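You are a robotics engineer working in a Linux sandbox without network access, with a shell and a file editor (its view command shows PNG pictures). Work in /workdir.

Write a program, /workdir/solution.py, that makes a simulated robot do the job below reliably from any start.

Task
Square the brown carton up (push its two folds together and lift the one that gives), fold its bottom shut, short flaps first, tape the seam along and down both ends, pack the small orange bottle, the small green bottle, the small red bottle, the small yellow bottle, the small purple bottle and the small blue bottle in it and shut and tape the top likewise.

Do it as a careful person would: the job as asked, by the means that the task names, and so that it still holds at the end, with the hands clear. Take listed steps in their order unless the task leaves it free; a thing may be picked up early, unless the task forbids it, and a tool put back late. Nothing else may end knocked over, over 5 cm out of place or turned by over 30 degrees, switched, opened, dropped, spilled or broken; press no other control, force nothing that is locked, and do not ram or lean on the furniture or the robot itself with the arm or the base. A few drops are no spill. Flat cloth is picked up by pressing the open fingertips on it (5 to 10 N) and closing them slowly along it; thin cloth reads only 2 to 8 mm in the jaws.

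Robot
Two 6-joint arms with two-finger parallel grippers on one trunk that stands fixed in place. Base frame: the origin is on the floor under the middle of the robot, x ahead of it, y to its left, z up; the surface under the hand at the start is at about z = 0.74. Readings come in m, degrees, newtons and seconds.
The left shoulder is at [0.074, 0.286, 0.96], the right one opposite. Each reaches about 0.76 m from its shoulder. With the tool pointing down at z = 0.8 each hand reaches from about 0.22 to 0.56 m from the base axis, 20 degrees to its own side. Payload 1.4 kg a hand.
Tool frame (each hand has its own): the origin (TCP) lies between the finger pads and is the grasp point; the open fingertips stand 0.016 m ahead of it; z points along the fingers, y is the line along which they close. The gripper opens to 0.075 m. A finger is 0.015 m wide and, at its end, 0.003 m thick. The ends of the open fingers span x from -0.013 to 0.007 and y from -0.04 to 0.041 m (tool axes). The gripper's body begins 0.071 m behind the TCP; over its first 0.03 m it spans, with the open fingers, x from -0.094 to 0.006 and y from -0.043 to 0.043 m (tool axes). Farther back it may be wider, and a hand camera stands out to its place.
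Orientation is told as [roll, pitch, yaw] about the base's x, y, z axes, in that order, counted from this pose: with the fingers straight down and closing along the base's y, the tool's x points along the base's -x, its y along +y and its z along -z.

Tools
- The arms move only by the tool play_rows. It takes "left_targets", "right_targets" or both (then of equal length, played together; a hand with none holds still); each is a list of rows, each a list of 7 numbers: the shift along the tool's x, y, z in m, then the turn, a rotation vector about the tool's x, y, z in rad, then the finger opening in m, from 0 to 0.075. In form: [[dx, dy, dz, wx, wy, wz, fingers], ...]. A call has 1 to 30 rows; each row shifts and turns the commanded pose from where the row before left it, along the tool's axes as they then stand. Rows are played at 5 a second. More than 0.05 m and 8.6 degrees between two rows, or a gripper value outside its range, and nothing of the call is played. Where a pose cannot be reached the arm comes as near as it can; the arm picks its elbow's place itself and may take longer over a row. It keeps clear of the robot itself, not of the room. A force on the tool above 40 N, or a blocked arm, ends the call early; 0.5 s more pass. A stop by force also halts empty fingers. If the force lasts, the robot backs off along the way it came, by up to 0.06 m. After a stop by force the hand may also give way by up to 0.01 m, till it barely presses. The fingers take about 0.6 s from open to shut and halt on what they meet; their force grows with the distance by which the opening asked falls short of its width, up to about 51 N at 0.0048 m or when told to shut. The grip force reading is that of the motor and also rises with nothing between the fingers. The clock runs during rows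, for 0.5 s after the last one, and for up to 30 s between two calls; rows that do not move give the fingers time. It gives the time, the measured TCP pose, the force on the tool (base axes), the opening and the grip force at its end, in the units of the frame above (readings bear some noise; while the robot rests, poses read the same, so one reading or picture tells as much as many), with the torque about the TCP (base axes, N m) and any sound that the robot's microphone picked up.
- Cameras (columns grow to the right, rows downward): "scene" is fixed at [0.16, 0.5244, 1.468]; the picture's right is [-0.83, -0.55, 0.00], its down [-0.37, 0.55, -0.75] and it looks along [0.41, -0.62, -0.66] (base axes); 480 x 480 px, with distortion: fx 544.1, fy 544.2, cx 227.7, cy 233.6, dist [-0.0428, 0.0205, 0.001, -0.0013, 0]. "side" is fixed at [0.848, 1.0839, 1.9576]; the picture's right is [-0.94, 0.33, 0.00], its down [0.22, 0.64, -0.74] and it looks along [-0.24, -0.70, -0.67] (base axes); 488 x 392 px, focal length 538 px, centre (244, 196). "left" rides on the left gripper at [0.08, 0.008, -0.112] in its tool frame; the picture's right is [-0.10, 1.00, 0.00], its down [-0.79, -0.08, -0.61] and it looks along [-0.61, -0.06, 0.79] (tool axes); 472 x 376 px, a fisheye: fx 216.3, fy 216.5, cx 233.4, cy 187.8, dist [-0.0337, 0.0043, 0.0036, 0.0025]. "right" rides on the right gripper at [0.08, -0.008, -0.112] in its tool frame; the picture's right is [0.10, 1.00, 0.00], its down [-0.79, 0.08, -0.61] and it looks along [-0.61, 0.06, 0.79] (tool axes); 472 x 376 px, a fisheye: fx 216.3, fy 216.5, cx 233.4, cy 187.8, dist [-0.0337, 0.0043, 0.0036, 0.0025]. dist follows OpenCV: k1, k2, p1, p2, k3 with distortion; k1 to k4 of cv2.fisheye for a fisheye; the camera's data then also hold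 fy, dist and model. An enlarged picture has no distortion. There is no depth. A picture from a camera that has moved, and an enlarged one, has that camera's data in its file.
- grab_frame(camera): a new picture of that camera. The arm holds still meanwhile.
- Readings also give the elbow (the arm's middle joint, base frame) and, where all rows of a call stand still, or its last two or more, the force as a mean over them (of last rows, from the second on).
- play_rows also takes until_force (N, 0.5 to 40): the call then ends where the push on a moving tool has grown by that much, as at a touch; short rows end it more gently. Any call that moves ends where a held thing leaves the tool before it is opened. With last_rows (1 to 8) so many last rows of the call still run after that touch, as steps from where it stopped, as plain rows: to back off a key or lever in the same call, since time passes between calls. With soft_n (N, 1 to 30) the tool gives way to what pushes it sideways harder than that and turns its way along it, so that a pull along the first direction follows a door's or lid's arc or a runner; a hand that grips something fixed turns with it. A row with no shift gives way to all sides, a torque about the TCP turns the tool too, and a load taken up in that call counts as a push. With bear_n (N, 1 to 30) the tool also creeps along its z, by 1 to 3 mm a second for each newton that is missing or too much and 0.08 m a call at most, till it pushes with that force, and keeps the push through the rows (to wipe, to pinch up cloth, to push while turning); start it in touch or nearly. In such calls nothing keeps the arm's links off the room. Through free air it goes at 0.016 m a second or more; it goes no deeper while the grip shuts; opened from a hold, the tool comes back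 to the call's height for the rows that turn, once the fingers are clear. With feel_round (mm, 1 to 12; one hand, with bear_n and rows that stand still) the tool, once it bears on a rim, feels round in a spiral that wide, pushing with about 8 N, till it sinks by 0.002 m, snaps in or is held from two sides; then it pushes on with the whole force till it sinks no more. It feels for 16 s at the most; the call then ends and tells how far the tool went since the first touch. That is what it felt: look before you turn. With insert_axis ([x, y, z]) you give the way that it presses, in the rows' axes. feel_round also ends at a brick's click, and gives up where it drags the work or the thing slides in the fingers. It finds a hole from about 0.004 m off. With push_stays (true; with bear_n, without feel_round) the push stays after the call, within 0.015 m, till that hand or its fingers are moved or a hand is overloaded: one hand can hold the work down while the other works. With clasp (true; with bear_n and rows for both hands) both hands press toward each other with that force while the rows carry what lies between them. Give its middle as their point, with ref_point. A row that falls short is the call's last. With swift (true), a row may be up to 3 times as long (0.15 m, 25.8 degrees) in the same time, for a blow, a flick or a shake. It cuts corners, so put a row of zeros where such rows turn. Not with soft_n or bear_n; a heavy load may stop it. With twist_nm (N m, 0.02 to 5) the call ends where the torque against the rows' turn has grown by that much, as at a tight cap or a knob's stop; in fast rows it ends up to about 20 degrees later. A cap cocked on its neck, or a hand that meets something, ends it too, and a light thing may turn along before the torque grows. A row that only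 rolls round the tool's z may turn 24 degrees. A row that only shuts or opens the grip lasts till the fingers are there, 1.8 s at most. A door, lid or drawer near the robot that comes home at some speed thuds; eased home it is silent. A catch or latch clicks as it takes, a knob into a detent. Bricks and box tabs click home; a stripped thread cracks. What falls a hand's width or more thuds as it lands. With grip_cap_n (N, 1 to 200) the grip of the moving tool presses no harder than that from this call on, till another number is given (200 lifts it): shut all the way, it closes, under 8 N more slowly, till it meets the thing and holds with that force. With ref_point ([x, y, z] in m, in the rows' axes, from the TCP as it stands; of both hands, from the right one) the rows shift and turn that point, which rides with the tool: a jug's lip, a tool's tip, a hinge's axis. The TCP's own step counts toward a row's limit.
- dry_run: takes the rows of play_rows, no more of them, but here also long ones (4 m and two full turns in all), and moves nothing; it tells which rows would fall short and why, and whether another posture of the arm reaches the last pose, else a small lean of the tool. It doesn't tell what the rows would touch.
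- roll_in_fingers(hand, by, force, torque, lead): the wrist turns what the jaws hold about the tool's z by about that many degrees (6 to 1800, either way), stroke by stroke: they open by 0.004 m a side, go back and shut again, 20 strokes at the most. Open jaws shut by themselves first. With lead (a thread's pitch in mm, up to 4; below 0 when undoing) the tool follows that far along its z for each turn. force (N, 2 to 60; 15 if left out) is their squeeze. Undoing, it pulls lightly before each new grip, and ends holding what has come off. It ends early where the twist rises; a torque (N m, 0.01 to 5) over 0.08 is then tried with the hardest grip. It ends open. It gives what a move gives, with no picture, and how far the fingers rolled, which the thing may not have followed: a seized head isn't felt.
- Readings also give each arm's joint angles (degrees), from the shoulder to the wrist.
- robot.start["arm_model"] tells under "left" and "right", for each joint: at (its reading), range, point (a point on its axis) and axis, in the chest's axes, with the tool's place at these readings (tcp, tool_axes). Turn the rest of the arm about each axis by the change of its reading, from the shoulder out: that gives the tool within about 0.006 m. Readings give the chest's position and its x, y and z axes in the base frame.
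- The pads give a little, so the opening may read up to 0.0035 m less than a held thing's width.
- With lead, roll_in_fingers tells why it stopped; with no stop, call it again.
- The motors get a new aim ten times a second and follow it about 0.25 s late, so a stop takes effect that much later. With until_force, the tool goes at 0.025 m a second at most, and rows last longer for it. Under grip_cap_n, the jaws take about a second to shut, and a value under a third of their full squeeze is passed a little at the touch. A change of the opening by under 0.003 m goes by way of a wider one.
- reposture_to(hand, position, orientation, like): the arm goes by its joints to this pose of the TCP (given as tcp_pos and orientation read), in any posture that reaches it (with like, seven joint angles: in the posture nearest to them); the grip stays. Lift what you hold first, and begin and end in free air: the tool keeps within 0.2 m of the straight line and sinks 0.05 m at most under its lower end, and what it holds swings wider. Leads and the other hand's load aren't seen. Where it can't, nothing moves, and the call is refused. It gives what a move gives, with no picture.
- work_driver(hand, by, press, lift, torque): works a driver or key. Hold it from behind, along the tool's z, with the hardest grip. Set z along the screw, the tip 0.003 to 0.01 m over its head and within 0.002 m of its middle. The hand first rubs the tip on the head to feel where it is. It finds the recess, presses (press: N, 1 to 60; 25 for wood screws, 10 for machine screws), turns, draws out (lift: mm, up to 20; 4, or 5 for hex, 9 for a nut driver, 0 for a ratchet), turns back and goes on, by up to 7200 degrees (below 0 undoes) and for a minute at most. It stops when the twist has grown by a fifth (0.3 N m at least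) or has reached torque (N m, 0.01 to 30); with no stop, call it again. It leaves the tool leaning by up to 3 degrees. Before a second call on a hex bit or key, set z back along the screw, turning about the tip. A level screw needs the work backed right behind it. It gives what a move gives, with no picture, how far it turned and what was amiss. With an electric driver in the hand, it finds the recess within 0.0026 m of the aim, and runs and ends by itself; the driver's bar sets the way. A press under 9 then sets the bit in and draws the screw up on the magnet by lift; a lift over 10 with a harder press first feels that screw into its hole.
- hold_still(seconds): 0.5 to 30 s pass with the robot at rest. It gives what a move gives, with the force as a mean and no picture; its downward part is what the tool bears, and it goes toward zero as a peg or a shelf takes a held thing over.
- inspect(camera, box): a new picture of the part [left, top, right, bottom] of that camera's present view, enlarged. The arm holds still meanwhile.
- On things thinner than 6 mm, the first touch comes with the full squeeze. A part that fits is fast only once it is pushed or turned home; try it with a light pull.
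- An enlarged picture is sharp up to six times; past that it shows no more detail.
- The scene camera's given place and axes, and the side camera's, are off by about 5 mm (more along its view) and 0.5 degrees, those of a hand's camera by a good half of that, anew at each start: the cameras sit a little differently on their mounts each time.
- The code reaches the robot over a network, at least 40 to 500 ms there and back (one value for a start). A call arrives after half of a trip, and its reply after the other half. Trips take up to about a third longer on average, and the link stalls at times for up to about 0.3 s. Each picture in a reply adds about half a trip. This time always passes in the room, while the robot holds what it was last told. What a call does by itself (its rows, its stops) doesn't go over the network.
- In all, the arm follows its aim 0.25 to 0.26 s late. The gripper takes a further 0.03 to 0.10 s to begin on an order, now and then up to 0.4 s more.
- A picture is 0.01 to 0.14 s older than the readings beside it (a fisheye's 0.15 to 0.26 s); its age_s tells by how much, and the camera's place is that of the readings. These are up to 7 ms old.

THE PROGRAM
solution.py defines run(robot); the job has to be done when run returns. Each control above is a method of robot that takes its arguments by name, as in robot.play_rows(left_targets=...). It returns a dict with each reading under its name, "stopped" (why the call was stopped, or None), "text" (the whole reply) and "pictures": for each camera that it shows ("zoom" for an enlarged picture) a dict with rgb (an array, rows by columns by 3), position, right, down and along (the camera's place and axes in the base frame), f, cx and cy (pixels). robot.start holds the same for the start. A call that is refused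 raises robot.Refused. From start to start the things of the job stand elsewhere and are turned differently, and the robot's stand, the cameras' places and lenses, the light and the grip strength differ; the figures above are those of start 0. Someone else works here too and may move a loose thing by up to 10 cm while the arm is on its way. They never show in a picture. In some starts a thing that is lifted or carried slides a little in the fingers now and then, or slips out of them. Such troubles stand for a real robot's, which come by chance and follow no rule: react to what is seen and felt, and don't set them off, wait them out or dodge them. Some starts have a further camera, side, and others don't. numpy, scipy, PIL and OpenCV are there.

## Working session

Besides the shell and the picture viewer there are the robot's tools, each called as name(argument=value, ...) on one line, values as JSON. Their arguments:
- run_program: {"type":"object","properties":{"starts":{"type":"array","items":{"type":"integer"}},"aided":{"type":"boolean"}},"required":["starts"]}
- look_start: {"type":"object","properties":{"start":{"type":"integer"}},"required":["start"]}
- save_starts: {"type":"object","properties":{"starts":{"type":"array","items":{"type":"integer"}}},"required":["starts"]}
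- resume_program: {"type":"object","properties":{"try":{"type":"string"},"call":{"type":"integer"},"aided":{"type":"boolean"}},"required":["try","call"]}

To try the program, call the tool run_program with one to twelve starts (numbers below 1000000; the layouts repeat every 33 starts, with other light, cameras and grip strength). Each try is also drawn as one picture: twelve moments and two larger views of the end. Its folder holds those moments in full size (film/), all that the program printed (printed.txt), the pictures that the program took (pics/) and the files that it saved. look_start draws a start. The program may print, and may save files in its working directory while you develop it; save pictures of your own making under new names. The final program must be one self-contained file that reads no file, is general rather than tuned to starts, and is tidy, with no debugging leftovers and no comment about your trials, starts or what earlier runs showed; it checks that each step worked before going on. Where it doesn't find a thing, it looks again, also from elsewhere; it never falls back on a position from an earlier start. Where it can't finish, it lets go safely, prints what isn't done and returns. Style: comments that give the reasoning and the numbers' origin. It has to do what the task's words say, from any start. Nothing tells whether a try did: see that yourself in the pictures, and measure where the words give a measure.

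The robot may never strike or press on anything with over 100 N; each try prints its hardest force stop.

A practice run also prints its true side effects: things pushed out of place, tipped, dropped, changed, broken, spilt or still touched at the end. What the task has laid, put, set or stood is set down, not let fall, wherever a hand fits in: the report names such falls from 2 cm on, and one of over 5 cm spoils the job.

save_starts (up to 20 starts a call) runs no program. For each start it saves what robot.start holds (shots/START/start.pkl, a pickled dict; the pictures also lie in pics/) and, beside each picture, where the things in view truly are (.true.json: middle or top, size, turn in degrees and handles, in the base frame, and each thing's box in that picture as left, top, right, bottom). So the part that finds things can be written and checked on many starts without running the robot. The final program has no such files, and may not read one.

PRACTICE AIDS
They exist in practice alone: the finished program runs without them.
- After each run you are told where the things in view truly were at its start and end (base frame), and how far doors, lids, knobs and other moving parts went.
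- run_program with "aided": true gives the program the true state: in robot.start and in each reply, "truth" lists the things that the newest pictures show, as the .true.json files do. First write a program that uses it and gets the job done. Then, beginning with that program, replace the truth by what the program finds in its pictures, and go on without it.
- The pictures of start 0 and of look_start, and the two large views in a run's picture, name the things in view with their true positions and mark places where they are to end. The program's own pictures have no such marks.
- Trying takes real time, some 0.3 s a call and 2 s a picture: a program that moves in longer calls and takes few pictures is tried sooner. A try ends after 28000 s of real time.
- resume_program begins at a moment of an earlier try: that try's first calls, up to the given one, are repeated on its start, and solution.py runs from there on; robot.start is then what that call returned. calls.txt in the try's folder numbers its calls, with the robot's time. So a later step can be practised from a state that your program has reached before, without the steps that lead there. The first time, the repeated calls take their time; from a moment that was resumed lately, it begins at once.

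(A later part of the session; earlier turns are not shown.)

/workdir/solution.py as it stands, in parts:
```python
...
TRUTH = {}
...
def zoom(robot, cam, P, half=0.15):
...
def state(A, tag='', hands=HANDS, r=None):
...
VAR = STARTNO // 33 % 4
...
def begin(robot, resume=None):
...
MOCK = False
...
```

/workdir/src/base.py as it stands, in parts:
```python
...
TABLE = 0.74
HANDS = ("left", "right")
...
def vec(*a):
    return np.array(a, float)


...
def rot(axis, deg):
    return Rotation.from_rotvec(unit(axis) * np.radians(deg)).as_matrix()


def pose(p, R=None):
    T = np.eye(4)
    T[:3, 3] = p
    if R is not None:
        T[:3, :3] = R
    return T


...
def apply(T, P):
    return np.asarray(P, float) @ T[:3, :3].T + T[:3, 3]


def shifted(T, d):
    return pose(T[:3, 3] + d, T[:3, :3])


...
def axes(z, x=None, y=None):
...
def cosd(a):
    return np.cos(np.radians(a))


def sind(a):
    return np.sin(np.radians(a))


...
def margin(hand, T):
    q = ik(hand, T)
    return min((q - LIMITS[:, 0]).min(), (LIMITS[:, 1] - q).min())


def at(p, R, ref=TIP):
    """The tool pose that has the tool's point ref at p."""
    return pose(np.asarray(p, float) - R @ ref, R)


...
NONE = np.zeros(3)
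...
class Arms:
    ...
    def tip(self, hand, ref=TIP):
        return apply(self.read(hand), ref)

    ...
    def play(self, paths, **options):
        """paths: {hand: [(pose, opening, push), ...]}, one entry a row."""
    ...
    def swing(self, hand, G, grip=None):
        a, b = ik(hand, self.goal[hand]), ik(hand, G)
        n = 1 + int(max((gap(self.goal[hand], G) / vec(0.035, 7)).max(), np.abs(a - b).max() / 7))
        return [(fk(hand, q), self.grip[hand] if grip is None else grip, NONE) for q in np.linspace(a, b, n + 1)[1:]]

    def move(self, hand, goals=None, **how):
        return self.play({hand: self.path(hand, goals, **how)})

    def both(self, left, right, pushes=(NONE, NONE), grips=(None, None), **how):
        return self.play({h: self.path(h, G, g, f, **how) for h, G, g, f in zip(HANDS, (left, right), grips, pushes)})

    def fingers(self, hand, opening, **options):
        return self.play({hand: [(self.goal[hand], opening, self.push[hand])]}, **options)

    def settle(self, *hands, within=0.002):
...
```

```bash
cd /workdir
cat > src/e7.py <<'E'

def frame():
    c = TRUTH['brown carton']; return pose(vec(*c['centre'][:2], TABLE), rot(Z, c['yaw']))
def either(h, p, R):
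    return max((R, R @ rot(Z, 180)), key=lambda R: margin(h, at(p, R)))
def open_up(robot, A, V=0):
    u, v = frame()[:3, 0], frame()[:3, 1]
    P = lambda a, b, z: apply(frame(), vec(a, b, z))
    RL = lambda l: rot(v, -l) @ axes(-Z, x=-v)
    RR = lambda l: rot(v, l) @ axes(-Z, x=-v)
    uu = 0.125
    hold = P(uu, 0.015, 0.01); RH = rot(u, 8) @ RR(30)
    R = rot(u, 28) @ rot(v, -15) @ axes(-Z, x=-u)
    A.play({'left': A.swing('left', at(P(uu, -0.135, 0.12), R), 0), 'right': A.swing('right', at(hold + 0.15 * Z + 0.05 * u, RH), 0)})
    A.both(at(P(uu, -0.133, 0.025), R), at(hold + 0.02 * Z, RH)); A.settle(*HANDS, within=0.003)
    A.both(at(P(uu, -0.133, 0), R), at(hold, RH), (-3 * Z, -6 * Z), speed=0.04); state(A, 'down')
    A.move('right', at(hold - 0.016 * v, RH), push=-6 * Z - 3 * v, speed=0.03); state(A, 'dragged')
    A.both(at(A.tip('left'), R), at(A.tip('right'), RH), (3 * v, -13 * Z - v), speed=0.03); state(A, 'in')
    p0 = A.tip('left')
    for a in (10, 20, 35, 50, 70, 90, 105):
        out, nrm = -v * cosd(a) + Z * sind(a), v * sind(a) + Z * cosd(a)
        A.move('left', at(p0 + 0.055 * (out + v) + 0.006 * Z * sind(a), R), push=3 * nrm * min(1, a / 25) - 4 * out * cosd(a), speed=0.04); state(A, 'a%d' % a, ['left'])
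    robot.grab_frame(camera='left')
    A.both(at(P(uu, -0.11, 0.07), R), at(A.tip('right'), RH)); state(A, 'off', [])
    A.both(at(P(0.055, -0.11, 0.07), R), at(hold + 0.12 * Z + 0.05 * u, RH)); state(A, 'later', [])
    if not MOCK and TRUTH['brown carton back bottom flap']['now'] > -50: return
    u, v = frame()[:3, 0], frame()[:3, 1]
    RP = rot(u, 25) @ rot(v, -25) @ axes(-Z, x=-u)
    RG = rot(v, 35) @ axes(-Z, x=u)
    A.both(at(P(0.055, -0.11, 0.07), RP), at(P(0.18, -0.066, 0.11), RG), grips=(0, 0.05))
    A.both(at(P(0.055, -0.082, 0.022), RP), at(P(0.16, -0.066, 0.035), RG), speed=0.08); A.settle('left'); state(A, 'pin?')
    A.move('left', at(P(0.055, -0.080, 0), RP), push=-13 * Z, speed=0.04); state(A, 'pin'); robot.grab_frame(camera='left')
    A.fingers('right', 0)
    p0 = A.tip('right')
    for a in (10, 20, 35, 50, 65, 75):
        out, nrm = u * cosd(a) + Z * sind(a), -u * sind(a) + Z * cosd(a)
        f = 3.5 * nrm * min(1, a / 14)
        A.both(None, at(p0 + 0.11 * (out - u), RG), (-14 * Z - (f @ u) * u * 0.5, f), speed=0.04); state(A, 'w%d' % a)
    zoom(robot, 'side', P(0.05, 0, 0.05), 0.2)
    A.both(None, at(p0 + 0.11 * (u * cosd(60) + Z * sind(60) - u), RG), (-5 * Z, NONE), speed=0.06); A.fingers('right', 0.04); state(A, 'released')
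    A.both(at(P(0.04, -0.15, 0.05), RP), shifted(A.goal['right'], 0.06 * Z + 0.05 * u))
    u, v = frame()[:3, 0], frame()[:3, 1]
    a0 = 60 if MOCK else TRUTH['brown carton left wall']['now']
    if a0 < 15: return
    C = frame()
    corner = lambda a: apply(C, vec(0.087 + 0.10 * cosd(a), 0, 0.10 * sind(a)))
    A.both([at(P(-0.06, -0.15, 0.08), RL(30)), at(P(-0.11, -0.08, 0.07), RL(38)), at(P(-0.10, 0, 0.025), RL(38))], at(corner(a0) + 0.05 * u + 0.05 * Z, RR(38)), grips=(0, 0))
    TL = at(P(-0.095, 0, 0), RL(38))
    A.both(TL, at(corner(a0) + 0.02 * u, RR(38)), (-3 * Z, NONE), speed=0.04)
    C = shifted(C, -0.009 * u)
    A.both(TL, at(corner(a0), RR(38)), (-3 * Z, -2 * u), speed=0.03); state(A, 'in')
    for a in np.linspace(a0, 104, 6)[1:]:
        d = u * (0.16 + 0.11 * cosd(a)) + Z * 0.11 * sind(a); f = d * 0.35 * min(1, (a - a0) / 14) / (0.0176 * sind(a))
        A.both(TL, at(corner(a), RR(38)), ((f @ u) * u * 0.7 - 3 * Z, -f), speed=0.04); state(A, 'w%d' % a)
    zoom(robot, 'side', P(0.05, 0, 0.05), 0.2)
    A.both(TL, at(corner(88), RR(38)), speed=0.04)
    A.both(shifted(TL, -0.02 * u + 0.03 * Z), at(corner(90) + 0.03 * u, RR(38)), speed=0.06); state(A, 'free')
    return True

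def run(robot):
    robot, A = begin(robot)
    open_up(robot, A, VAR)
    zoom(robot, 'side', frame()[:3, 3], 0.2)
E
tools/mk base.py dbg.py e7.py; python3 tools/mock.py 104
```

```text
mock 104 ok 70 s 48 calls
```

```bash
cd /workdir; ls; cat src/base.py
```

```text
__pycache__
pics
runs
shots
solution.py
src
start0
tools
v
import numpy as np
import cv2
from scipy.spatial.transform import Rotation

TABLE = 0.74
HANDS = ("left", "right")
SIDE = {"left": 1.0, "right": -1.0}
OPEN = 0.075
X, Y, Z = np.eye(3)
DOWN = np.diag([-1.0, 1.0, -1.0])


def vec(*a):
    return np.array(a, float)


def unit(v):
    v = np.asarray(v, float)
    return v / np.linalg.norm(v)


def rot(axis, deg):
    return Rotation.from_rotvec(unit(axis) * np.radians(deg)).as_matrix()


def pose(p, R=None):
    T = np.eye(4)
    T[:3, 3] = p
    if R is not None:
        T[:3, :3] = R
    return T


def inv(T):
    return pose(-T[:3, :3].T @ T[:3, 3], T[:3, :3].T)


def apply(T, P):
    return np.asarray(P, float) @ T[:3, :3].T + T[:3, 3]


def shifted(T, d):
    return pose(T[:3, 3] + d, T[:3, :3])


def turned(T, point, axis, deg):
    R = rot(axis, deg)
    return pose(point + R @ (T[:3, 3] - point), R @ T[:3, :3])


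def axes(z, x=None, y=None):
    z = unit(z)
    if y is None:
        y = unit(np.cross(z, x))
        return np.column_stack([np.cross(y, z), y, z])
    x = unit(np.cross(y, z))
    return np.column_stack([x, np.cross(z, x), z])


def rotvec(R):
    return Rotation.from_matrix(R).as_rotvec()


def blend(A, B, s):
    w = rotvec(A[:3, :3].T @ B[:3, :3])
    return pose((1 - s) * A[:3, 3] + s * B[:3, 3], A[:3, :3] @ Rotation.from_rotvec(s * w).as_matrix())


def gap(A, B):
    return np.linalg.norm(A[:3, 3] - B[:3, 3]), np.degrees(np.linalg.norm(rotvec(A[:3, :3].T @ B[:3, :3])))


def wrap(deg):
    return (deg + 180.0) % 360.0 - 180.0


def cosd(a):
    return np.cos(np.radians(a))


def sind(a):
    return np.sin(np.radians(a))


def atan2d(a, b):
    return np.degrees(np.arctan2(a, b))


# Arm lengths, from the joint points in robot.start["arm_model"].
UPPER, FORE, WRIST, FORE_BEND = 0.264, 0.2523, 0.074, 13.76
WRIST_TO_TCP = vec(0.044, 0.0, 0.1665)
LIMITS = np.array([[-148, 173], [-88, 118], [16, 175], [-88, 88], [2, 178], [-118, 118]], float)
TIP = vec(-0.003, 0.0, 0.016)


def ik(hand, T):
    s = SIDE[hand]
    R = T[:3, :3]
    w = T[:3, 3] - R @ WRIST_TO_TCP - vec(0.06, 0.3 * s, 0.96)
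    az = atan2d(w[1], w[0])
    out, nrm = vec(cosd(az), sind(az), 0), vec(-sind(az), cosd(az), 0)
    z = R[:, 2]
    elev = atan2d(z[2], z @ out)
    if elev > 90:
        elev -= 360
    side = np.degrees(np.arcsin(np.clip(z @ nrm, -1, 1)))
    r, h = w @ out - 0.02 - WRIST * cosd(elev), w[2] - WRIST * sind(elev)
    c = (r * r + h * h - UPPER ** 2 - FORE ** 2) / (2 * UPPER * FORE)
    bend = np.degrees(np.arccos(np.clip(c, -1, 1)))
    up = atan2d(h, r) + atan2d(FORE * sind(bend), UPPER + FORE * cosd(bend))
    j2, j3 = 90 - up, bend + FORE_BEND
    x0 = sind(elev) * out - cosd(elev) * Z
    roll = atan2d(np.cross(x0, R[:, 0]) @ z, x0 @ R[:, 0])
    return vec(-s * az, j2, j3 - 300 * max(c - 1, 0), 90 - j2 - j3 - elev, 90 + s * side, -s * roll)


def fk(hand, q, points=False):
    s = SIDE[hand]
    az = -s * q[0]
    out, nrm = vec(cosd(az), sind(az), 0), vec(-sind(az), cosd(az), 0)
    def way(e):
        return cosd(e) * out + sind(e) * Z
    elev = 90 - q[1] - q[2] - q[3]
    sh = vec(0.06, 0.3 * s, 0.96) + 0.02 * out
    el = sh + UPPER * way(90 - q[1])
    wr = el + FORE * way(90 + FORE_BEND - q[1] - q[2])
    w = wr + WRIST * way(elev)
    side = s * (q[4] - 90)
    z = cosd(side) * way(elev) + sind(side) * nrm
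    x0 = way(elev - 90)
    x = cosd(q[5]) * x0 - s * sind(q[5]) * np.cross(z, x0)
    R = np.column_stack([x, np.cross(z, x), z])
    T = pose(w + R @ WRIST_TO_TCP, R)
    return (T, np.array([sh, el, wr, w])) if points else T


def margin(hand, T):
    q = ik(hand, T)
    return min((q - LIMITS[:, 0]).min(), (LIMITS[:, 1] - q).min())


def at(p, R, ref=TIP):
    """The tool pose that has the tool's point ref at p."""
    return pose(np.asarray(p, float) - R @ ref, R)


def project(cam, P):
    d = np.asarray(P, float) - cam["position"]
    x, y, z = d @ cam["right"], d @ cam["down"], d @ cam["along"]
    if cam.get("model") == "fisheye":
        r = np.maximum(np.hypot(x, y), 1e-9)
        t, k = np.arctan2(r, z), cam["dist"]
        s = t * (1 + k[0] * t ** 2 + k[1] * t ** 4 + k[2] * t ** 6 + k[3] * t ** 8) / r
        a, b = x * s, y * s
    else:
        z = np.maximum(z, 1e-3)
        a, b = x / z, y / z
        if cam.get("model") == "radial":
            k1, k2, p1, p2, k3 = cam["dist"]
            r2 = a * a + b * b
            s = 1 + k1 * r2 + k2 * r2 ** 2 + k3 * r2 ** 3
            a, b = a * s + 2 * p1 * a * b + p2 * (r2 + 2 * a * a), b * s + p1 * (r2 + 2 * b * b) + 2 * p2 * a * b
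    return np.stack([cam["f"] * a + cam["cx"], cam.get("fy", cam["f"]) * b + cam["cy"]], -1)


# Joint stiffness (N m / rad) and the lag that friction causes (degrees), from command against reading.
STIFF = vec(80, 80, 80, 10, 10, 10)
LAG = vec(0.35, 1.1, 1.0, 0.95, 1.05, 0.9)
CREEP = vec(6, 10, 8, 3, 4, 2.5)
SAG = vec(0, 0, -0.2, 0, 0, 0)
NONE = np.zeros(3)


def jacobian(hand, q, ref=TIP):
    T, (shoulder, elbow, wrist, centre) = fk(hand, q, True)
    s, p = SIDE[hand], apply(T, ref)
    across = vec(sind(s * q[0]), cosd(q[0]), 0)
    turns = np.array([-s * Z, across, across, across, s * np.cross(unit(centre - wrist), across), -s * T[:3, 2]])
    return np.cross(turns, p - np.array([vec(0.06, 0.3 * s, 0), shoulder, elbow, wrist, centre, centre])).T


class Arms:
    def __init__(self, robot):
        self.robot = robot
        self.last = robot.start if "left_tcp_pos" in robot.start else robot.hold_still(seconds=0.5)
        self.cmd, self.goal, self.push, self.lead = {}, {}, {}, {}
        self.grip = {h: OPEN if self.width(h) > 0.07 else 0.0 for h in HANDS}
        self.load = {h: (0.0, NONE) for h in HANDS}
        for h in HANDS:
            self.rebase(h)

    def rebase(self, hand):
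        self.cmd[hand] = self.goal[hand] = self.read(hand)
        self.push[hand], self.lead[hand] = NONE, np.zeros(6)

    def read(self, hand):
        R = Rotation.from_euler("xyz", self.last[hand + "_orientation"], degrees=True).as_matrix() @ DOWN
        return pose(self.last[hand + "_tcp_pos"], R)

    def tip(self, hand, ref=TIP):
        return apply(self.read(hand), ref)

    def width(self, hand):
        return self.last[hand + "_grip_width"]

    def force(self, hand):
        return np.array(self.last.get(hand + "_mean force", self.last[hand + "_ft_force"]))

    def command(self, hand, T, push):
        q = ik(hand, T)
        step = q - ik(hand, self.goal[hand])
        if np.abs(step).max() > 1e-6:
            self.lead[hand] = np.clip(step / 0.2 * CREEP, -LAG, LAG)
        self.goal[hand], self.push[hand] = T, push
        weight, middle = self.load[hand]
        torque = jacobian(hand, q).T @ push + jacobian(hand, q, middle)[2] * weight
        aim = q + self.lead[hand] + SAG + np.degrees(torque / STIFF)
        return fk(hand, np.clip(aim, *LIMITS.T))

    def play(self, paths, **options):
        """paths: {hand: [(pose, opening, push), ...]}, one entry a row."""
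        rows = {h: [] for h in paths}
        for h, p in paths.items():  # DBG
            T = min((r[0] for r in p), key=lambda T: margin(h, T))  # DBG
            if margin(h, T) < -1: print("   limit", h, ik(h, T).round())  # DBG
        for i in range(max(len(p) for p in paths.values())):
            aims = {}
            for h, path in paths.items():
                T, self.grip[h], push = path[min(i, len(path) - 1)]
                aims[h] = self.command(h, T, push)
            parts = 1 + int(max((gap(self.cmd[h], aims[h]) / vec(0.049, 8.5)).max() for h in paths))
            for h in paths:
                for T in [blend(self.cmd[h], aims[h], (k + 1) / parts) for k in range(parts)]:
                    D = inv(self.cmd[h]) @ T
                    rows[h].append([float(a) for a in (*D[:3, 3], *rotvec(D[:3, :3]), self.grip[h])])
                    self.cmd[h] = T
        for first in range(0, len(rows[h]), 30):
            self.last = self.robot.play_rows(**{h + "_targets": r[first:first + 30] for h, r in rows.items()}, **options)
            if self.last["stopped"] or "out of reach" in self.last["text"]:
                print("!!", self.last["time_s"], str(self.last["stopped"])[:95], [l[:6] + l[50:] for l in self.last["text"].split("\n") if "reach" in l])  # DBG
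                for h in paths:
                    self.rebase(h)
                return False
        return True

    def path(self, hand, goals=None, grip=None, push=NONE, speed=0.15, spin=40.0, ref=TIP):
        T, poses, F = self.goal[hand], [], pose(ref)
        for G in [T] if goals is None else [goals] if isinstance(goals, np.ndarray) else goals:
            d, a = gap(T, G)
            n = 1 + int(max(d / (0.2 * speed), a / (0.2 * spin), 0 if poses else np.linalg.norm(push - self.push[hand]) / 3))
            poses += [blend(T @ F, G @ F, (i + 1) / n) @ inv(F) for i in range(n)]
            T = G
        pushes = np.linspace(self.push[hand], push, len(poses) + 1)[1:]
        return [(T, self.grip[hand] if grip is None else grip, f) for T, f in zip(poses, pushes)]

    def swing(self, hand, G, grip=None):
        a, b = ik(hand, self.goal[hand]), ik(hand, G)
        n = 1 + int(max((gap(self.goal[hand], G) / vec(0.035, 7)).max(), np.abs(a - b).max() / 7))
        return [(fk(hand, q), self.grip[hand] if grip is None else grip, NONE) for q in np.linspace(a, b, n + 1)[1:]]

    def move(self, hand, goals=None, **how):
        return self.play({hand: self.path(hand, goals, **how)})

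    def both(self, left, right, pushes=(NONE, NONE), grips=(None, None), **how):
        return self.play({h: self.path(h, G, g, f, **how) for h, G, g, f in zip(HANDS, (left, right), grips, pushes)})

    def fingers(self, hand, opening, **options):
        return self.play({hand: [(self.goal[hand], opening, self.push[hand])]}, **options)

    def settle(self, *hands, within=0.002):
        for _ in range(3):
            off = [h for h in hands if gap(self.read(h), self.goal[h])[0] > within]
            if not off:
                return
            for h in off:
                e, lead = ik(h, self.goal[h]) - ik(h, self.read(h)), self.lead[h]
                wanted = np.sign(e) * np.clip(np.sign(e) * (lead + e), 0.8 * LAG, 2.2 * LAG)
                self.lead[h] = np.where(np.abs(e) > 0.15 * vec(1, 1, 1, 2, 2, 4), wanted, 0.7 * lead)
            self.play({h: [(self.goal[h], self.grip[h], self.push[h])] for h in off})
```

```bash
cd /workdir; cat src/dbg.py; cat src/e7.py; cat tools/mk tools/last; ls src tools runs
```

```text
# ---- practice helpers ----
import pickle, time
np.set_printoptions(precision=4, suppress=True, linewidth=200)
TRUTH = {}
def truth(r):
    for t in r.get('truth', []): TRUTH[t['name']] = t
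    return {t['name']: t for t in r.get('truth', [])}
def zoom(robot, cam, P, half=0.15):
    c = robot.start['pictures'].get(cam) if cam in ('scene', 'side') else None
    if c is None:
        c = CAMS.get(cam) if cam in ('scene', 'side') else None
    if c is None:
        c = CAMS[cam] = robot.grab_frame(camera=cam)['pictures'][cam]
    q = project(c, P); h = c['f'] * half / np.linalg.norm(np.asarray(P) - c['position'])
    H, W = c['rgb'].shape[:2]
    q = np.clip(q, h, [W - h, H - h])
    r = robot.inspect(camera=cam, box=[int(max(q[0] - h, 0)), int(max(q[1] - h, 0)), int(min(q[0] + h, W)), int(min(q[1] + h, H))])
    return r
CAMS = {}
def state(A, tag='', hands=HANDS, r=None):
    t = truth(r or A.last)
    s = '%s #%d' % (tag, A.robot.n)
    for h in hands:
        e = (A.read(h)[:3, 3] - A.goal[h][:3, 3]) * 1000
        w = np.degrees(rotvec(A.read(h)[:3, :3] @ A.goal[h][:3, :3].T))
        s += ' | %s e(%.0f %.0f %.0f; %.0f %.0f %.0f) F(%.1f %.1f %.1f) w%.1f' % (h[0], *e, *w, *A.force(h), A.width(h) * 1000)
    c = t.get('brown carton')
    if c: s += ' | C %s y%.0f t%.0f' % (c['centre'], c.get('yaw', 999), c.get('tilt', 999))
    for n, v in sorted(t.items()):
        if 'now' in v and abs(v['now']) > 0.5 and n[13:] not in ('back wall', 'right wall' if 'brown carton left wall' in t else ''): s += ' %s%.0f' % (''.join(w[0] for w in n.split()[2:]).replace('bf', 'B').replace('tf', 'T'), v['now'])
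    g = t.get('blue tape gun')
    if g and abs(g['centre'][2] - 0.769) > 0.001: s += ' | G %s y%.0f t%.0f' % (g['centre'], g['yaw'], g['tilt'])
    for l in A.last['text'].split('\n'):
        if not l.startswith(('left_', 'right_', 'chest', 'time_s', 'stop', 'left hand out', 'right hand out')) and 'joints allow' not in l: s += '\n      > ' + l
    print(s)
import os
RUNNO = int(os.path.basename(os.getcwd()).split('_')[0]) if '/runs/' in os.getcwd() else 0
STARTNO = int(os.getcwd().split('start')[-1].split('_')[0]) if RUNNO else 0
VAR = STARTNO // 33 % 4
class Logged:
    def __init__(s, robot):
        s.r = robot; s.start = robot.start; s.Refused = robot.Refused; s.f = open('log.pkl', 'wb'); s.A = None; s.n = 0
    def __getattr__(s, name):
        def call(**k):
            r = getattr(s.r, name)(**k); s.n += 1
            truth(r)
            pickle.dump(dict(name=name, args=k, n=s.n, wall=time.time(), reply={a: b for a, b in r.items() if a != 'pictures'}, arms=s.A and {k: v for k, v in vars(s.A).items() if k not in ('robot', 'last')}, truth=TRUTH), s.f); s.f.flush()
            return r
        return call
def begin(robot, resume=None):
    import json, glob
    for f in glob.glob('/workdir/shots/%d/pics/*.true.json' % (STARTNO % 33)): truth({'truth': json.load(open(f))['things']})
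    if STARTNO % 33 == 5: TRUTH['blue tape gun'] = dict(centre=[0.537, 0.359, 0.769], yaw=13, tilt=0)
    robot = Logged(robot); truth(robot.start); robot.A = Arms(robot)
    if resume:
        f = open(resume[0], 'rb')
        while True:
            l = pickle.load(f)
            if l['n'] == resume[1]: break
        vars(robot.A).update(l['arms']); TRUTH.update(l['truth'])
    return robot, robot.A
import sys, builtins
_out = open('out.txt', 'w') if RUNNO else sys.stdout
def print(*a, **k): builtins.print(*a, **k, file=_out, flush=True)
MOCK = False

def frame():
    c = TRUTH['brown carton']; return pose(vec(*c['centre'][:2], TABLE), rot(Z, c['yaw']))
def either(h, p, R):
    return max((R, R @ rot(Z, 180)), key=lambda R: margin(h, at(p, R)))
def open_up(robot, A, V=0):
    u, v = frame()[:3, 0], frame()[:3, 1]
    P = lambda a, b, z: apply(frame(), vec(a, b, z))
    RL = lambda l: rot(v, -l) @ axes(-Z, x=-v)
    RR = lambda l: rot(v, l) @ axes(-Z, x=-v)
    uu = 0.125
    hold = P(uu, 0.015, 0.01); RH = rot(u, 8) @ RR(30)
    R = rot(u, 28) @ rot(v, -15) @ axes(-Z, x=-u)
    A.play({'left': A.swing('left', at(P(uu, -0.135, 0.12), R), 0), 'right': A.swing('right', at(hold + 0.15 * Z + 0.05 * u, RH), 0)})
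    A.both(at(P(uu, -0.133, 0.025), R), at(hold + 0.02 * Z, RH)); A.settle(*HANDS, within=0.003)
    A.both(at(P(uu, -0.133, 0), R), at(hold, RH), (-3 * Z, -6 * Z), speed=0.04); state(A, 'down')
    A.move('right', at(hold - 0.016 * v, RH), push=-6 * Z - 3 * v, speed=0.03); state(A, 'dragged')
    A.both(at(A.tip('left'), R), at(A.tip('right'), RH), (3 * v, -13 * Z - v), speed=0.03); state(A, 'in')
    p0 = A.tip('left')
    for a in (10, 20, 35, 50, 70, 90, 105):
        out, nrm = -v * cosd(a) + Z * sind(a), v * sind(a) + Z * cosd(a)
        A.move('left', at(p0 + 0.055 * (out + v) + 0.006 * Z * sind(a), R), push=3 * nrm * min(1, a / 25) - 4 * out * cosd(a), speed=0.04); state(A, 'a%d' % a, ['left'])
    robot.grab_frame(camera='left')
    A.both(at(P(uu, -0.11, 0.07), R), at(A.tip('right'), RH)); state(A, 'off', [])
    A.both(at(P(0.055, -0.11, 0.07), R), at(hold + 0.12 * Z + 0.05 * u, RH)); state(A, 'later', [])
    if not MOCK and TRUTH['brown carton back bottom flap']['now'] > -50: return
    u, v = frame()[:3, 0], frame()[:3, 1]
    RP = rot(u, 25) @ rot(v, -25) @ axes(-Z, x=-u)
    RG = rot(v, 35) @ axes(-Z, x=u)
    A.both(at(P(0.055, -0.11, 0.07), RP), at(P(0.18, -0.066, 0.11), RG), grips=(0, 0.05))
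    A.both(at(P(0.055, -0.082, 0.022), RP), at(P(0.16, -0.066, 0.035), RG), speed=0.08); A.settle('left'); state(A, 'pin?')
    A.move('left', at(P(0.055, -0.080, 0), RP), push=-13 * Z, speed=0.04); state(A, 'pin'); robot.grab_frame(camera='left')
    A.fingers('right', 0)
    p0 = A.tip('right')
    for a in (10, 20, 35, 50, 65, 75):
        out, nrm = u * cosd(a) + Z * sind(a), -u * sind(a) + Z * cosd(a)
        f = 3.5 * nrm * min(1, a / 14)
        A.both(None, at(p0 + 0.11 * (out - u), RG), (-14 * Z - (f @ u) * u * 0.5, f), speed=0.04); state(A, 'w%d' % a)
    zoom(robot, 'side', P(0.05, 0, 0.05), 0.2)
    A.both(None, at(p0 + 0.11 * (u * cosd(60) + Z * sind(60) - u), RG), (-5 * Z, NONE), speed=0.06); A.fingers('right', 0.04); state(A, 'released')
    A.both(at(P(0.04, -0.15, 0.05), RP), shifted(A.goal['right'], 0.06 * Z + 0.05 * u))
    u, v = frame()[:3, 0], frame()[:3, 1]
    a0 = 60 if MOCK else TRUTH['brown carton left wall']['now']
    if a0 < 15: return
    C = frame()
    corner = lambda a: apply(C, vec(0.087 + 0.10 * cosd(a), 0, 0.10 * sind(a)))
    A.both([at(P(-0.06, -0.15, 0.08), RL(30)), at(P(-0.11, -0.08, 0.07), RL(38)), at(P(-0.10, 0, 0.025), RL(38))], at(corner(a0) + 0.05 * u + 0.05 * Z, RR(38)), grips=(0, 0))
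    TL = at(P(-0.095, 0, 0), RL(38))
    A.both(TL, at(corner(a0) + 0.02 * u, RR(38)), (-3 * Z, NONE), speed=0.04)
    C = shifted(C, -0.009 * u)
    A.both(TL, at(corner(a0), RR(38)), (-3 * Z, -2 * u), speed=0.03); state(A, 'in')
    for a in np.linspace(a0, 104, 6)[1:]:
        d = u * (0.16 + 0.11 * cosd(a)) + Z * 0.11 * sind(a); f = d * 0.35 * min(1, (a - a0) / 14) / (0.0176 * sind(a))
        A.both(TL, at(corner(a), RR(38)), ((f @ u) * u * 0.7 - 3 * Z, -f), speed=0.04); state(A, 'w%d' % a)
    zoom(robot, 'side', P(0.05, 0, 0.05), 0.2)
    A.both(TL, at(corner(88), RR(38)), speed=0.04)
    A.both(shifted(TL, -0.02 * u + 0.03 * Z), at(corner(90) + 0.03 * u, RR(38)), speed=0.06); state(A, 'free')
    return True

def run(robot):
    robot, A = begin(robot)
    open_up(robot, A, VAR)
    zoom(robot, 'side', frame()[:3, 3], 0.2)
#!/bin/bash
# mk file... : concatenate src files into solution.py
cd /workdir/src; cat "$@" > ../solution.py; python3 -m py_compile ../solution.py
#!/bin/bash
ls -d /workdir/runs/*/ | sort -V | tail -${1:-1}
runs:
003_start3
004_start3
005_start0
005_start1
005_start2
005_start3
005_start4
005_start5
006_start5
007_start104
007_start38
007_start5
007_start71
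008_start104
008_start38
008_start5
008_start71
009_start38
009_start5
010_start10
010_start8
011_start104
011_start38
011_start5
011_start71
012_start104
012_start38
012_start5
012_start71
013_start104
013_start38
013_start5
013_start71
014_start104
014_start38
014_start5
014_start71
015_start104

src:
base.py
dbg.py
e1.py
e2.py
e3.py
e4.py
e5.py
e6.py
e7.py

tools:
a.py
an.py
b.py
c.py
cam.py
last
mk
mock.py
mont.py
```

run_program(starts=[104], aided=true)

```text
start 104: the program ran to its end; ended at 27 s after 19 calls; force stops 0; side effects: none; picture: runs/016_start104/film.png
truly, at the start (base frame, m): brown carton middle [0.481, 0.116, 0.742], turned -89.0 degrees; small orange bottle middle [0.412, -0.312, 0.793], turned -34.0 degrees; brown carton inside top [0.425, 0.115, 0.798], turned -89.0 degrees; small green bottle middle [0.491, -0.244, 0.793], turned -158.0 degrees; small red bottle middle [0.644, -0.321, 0.793], turned 69.0 degrees; small yellow bottle middle [0.715, -0.163, 0.793], turned 74.0 degrees; small purple bottle middle [0.632, -0.158, 0.793], turned 142.0 degrees; small blue bottle middle [0.678, 0.016, 0.793], turned -94.0 degrees; folded blue t-shirt middle [0.495, 0.615, 0.771], turned -179.0 degrees; blue tape gun middle [0.537, 0.359, 0.769], turned 13.0 degrees; folded white t-shirt middle [0.501, 0.61, 0.75], turned 179.0 degrees; brown carton left bottom flap middle [0.394, 0.139, 0.748], turned to 0.0 degrees (shut 90.0, open 0.0); brown carton front bottom flap middle [0.39, 0.114, 0.742], turned to 0.0 degrees (shut 90.0, open 0.0); brown carton left wall middle [0.481, 0.141, 0.748], turned to 2.0 degrees (shut 90.0, open 0.0)
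truly, at the end (base frame, m): brown carton middle [0.48, 0.115, 0.742], turned -89.0 degrees; small orange bottle middle [0.412, -0.312, 0.793], turned -34.0 degrees; brown carton inside top [0.424, 0.115, 0.798], turned -89.0 degrees; small green bottle middle [0.491, -0.244, 0.793], turned -158.0 degrees; small red bottle middle [0.644, -0.321, 0.793], turned 69.0 degrees; small yellow bottle middle [0.715, -0.163, 0.793], turned 74.0 degrees; small purple bottle middle [0.632, -0.158, 0.793], turned 142.0 degrees; small blue bottle middle [0.678, 0.016, 0.793], turned -94.0 degrees; brown carton back bottom flap middle [0.391, 0.004, 0.749], turned to 0.0 degrees (shut 90.0, open 0.0); brown carton front bottom flap middle [0.389, 0.114, 0.742], turned to 0.0 degrees (shut 90.0, open 0.0); brown carton left bottom flap middle [0.393, 0.14, 0.748], turned to 0.0 degrees (shut 90.0, open 0.0); brown carton right bottom flap middle [0.395, -0.021, 0.744], turned to 0.0 degrees (shut 90.0, open 0.0); brown carton right wall middle [0.482, -0.02, 0.744], turned to 2.0 degrees (shut 90.0, open 0.0); brown carton back wall middle [0.481, 0.005, 0.749], turned to 178.0 degrees (shut 90.0, open 0.0); brown carton back top flap middle [0.572, 0.006, 0.749], turned to 0.0 degrees (shut 90.0, open 0.0); brown carton left wall middle [0.48, 0.14, 0.748], turned to 2.0 degrees (shut 90.0, open 0.0)
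truly, parts that move: brown carton left bottom flap turns from 90 (shut) to 0 (open) degrees: 0 at the start, 0 to 0 on the way, 0 at the end; brown carton front bottom flap turns from 90 (shut) to 0 (open) degrees: 0 at the start, 0 to 0 on the way, 0 at the end; brown carton left wall turns from 90 (shut) to 0 (open) degrees: 2 at the start, 2 to 2 on the way, 2 at the end; brown carton back bottom flap turns from 90 (shut) to 0 (open) degrees: 0 at the start, 0 to 0 on the way, 0 at the end; brown carton right wall turns from 90 (shut) to 0 (open) degrees: 2 at the start, 2 to 2 on the way, 2 at the end; brown carton back wall turns from 90 (shut) to 0 (open) degrees: 178 at the start, 178 to 178 on the way, 178 at the end; brown carton back top flap turns from 90 (shut) to 0 (open) degrees: 0 at the start, 0 to 0 on the way, 0 at the end; brown carton front top flap turns from 90 (shut) to 0 (open) degrees: 0 at the start, 0 to 0 on the way, -0 at the end
```

```bash
cd /workdir; cat $(tools/last 1)/out.txt; ls $(tools/last 1) $(tools/last 1)/pics
```

```text
down #6 | l e(-10 12 -11; 3 2 -0) F(-0.7 0.3 0.3) w0.0 | r e(-6 -3 3; -1 2 -0) F(-0.1 -1.6 9.3) w0.0 | C [0.481, 0.116, 0.745] y-89 t2 lw2
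dragged #7 | l e(-10 12 -11; 3 2 -0) F(-0.7 0.8 0.4) w0.0 | r e(4 -1 5; 0 -0 -1) F(4.2 0.1 7.9) w0.0 | C [0.48, 0.116, 0.745] y-89 t2 lw2
in #8 | l e(8 0 2; -0 -2 1) F(0.6 -1.0 -0.2) w0.0 | r e(0 -2 -3; -0 0 -0) F(0.0 -0.2 11.3) w0.0 | C [0.48, 0.116, 0.745] y-89 t2 lw2
a10 #9 | l e(23 -10 16; -2 -4 1) F(-0.1 0.0 0.3) w0.0 | C [0.48, 0.116, 0.745] y-89 t2 lw2
a20 #10 | l e(24 -11 17; -3 -5 1) F(-1.0 1.3 -0.4) w0.0 | C [0.48, 0.116, 0.745] y-89 t2 lw2
a35 #11 | l e(24 -8 17; -3 -5 1) F(-0.7 0.0 0.6) w0.0 | C [0.48, 0.116, 0.745] y-89 t2 lw2
a50 #12 | l e(21 -5 13; -2 -5 1) F(-0.6 0.0 -0.8) w0.0 | C [0.48, 0.116, 0.745] y-89 t2 lw2
a70 #13 | l e(16 -4 9; -1 -4 1) F(-0.4 1.0 -1.0) w0.0 | C [0.48, 0.116, 0.745] y-89 t2 lw2
a90 #14 | l e(17 -4 13; -2 -4 1) F(-0.9 1.1 1.2) w0.0 | C [0.48, 0.116, 0.745] y-89 t2 lw2
a105 #15 | l e(18 -4 16; -2 -4 1) F(-2.5 0.8 1.3) w0.0 | C [0.48, 0.116, 0.745] y-89 t2 lw2
off #17 | C [0.48, 0.116, 0.745] y-89 t2 lw2
later #18 | C [0.48, 0.115, 0.742] y-89 t0 lw2
/workdir/runs/016_start104/:
calls.txt
film
film.png
log.pkl
out.txt
pics
printed.txt
solution.py

/workdir/runs/016_start104//pics:
000_left.json
000_left.png
000_right.json
000_right.png
000_scene.json
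000_scene.png
000_side.json
000_side.png
020_left.json
020_left.png
023_zoom.json
023_zoom.png
```

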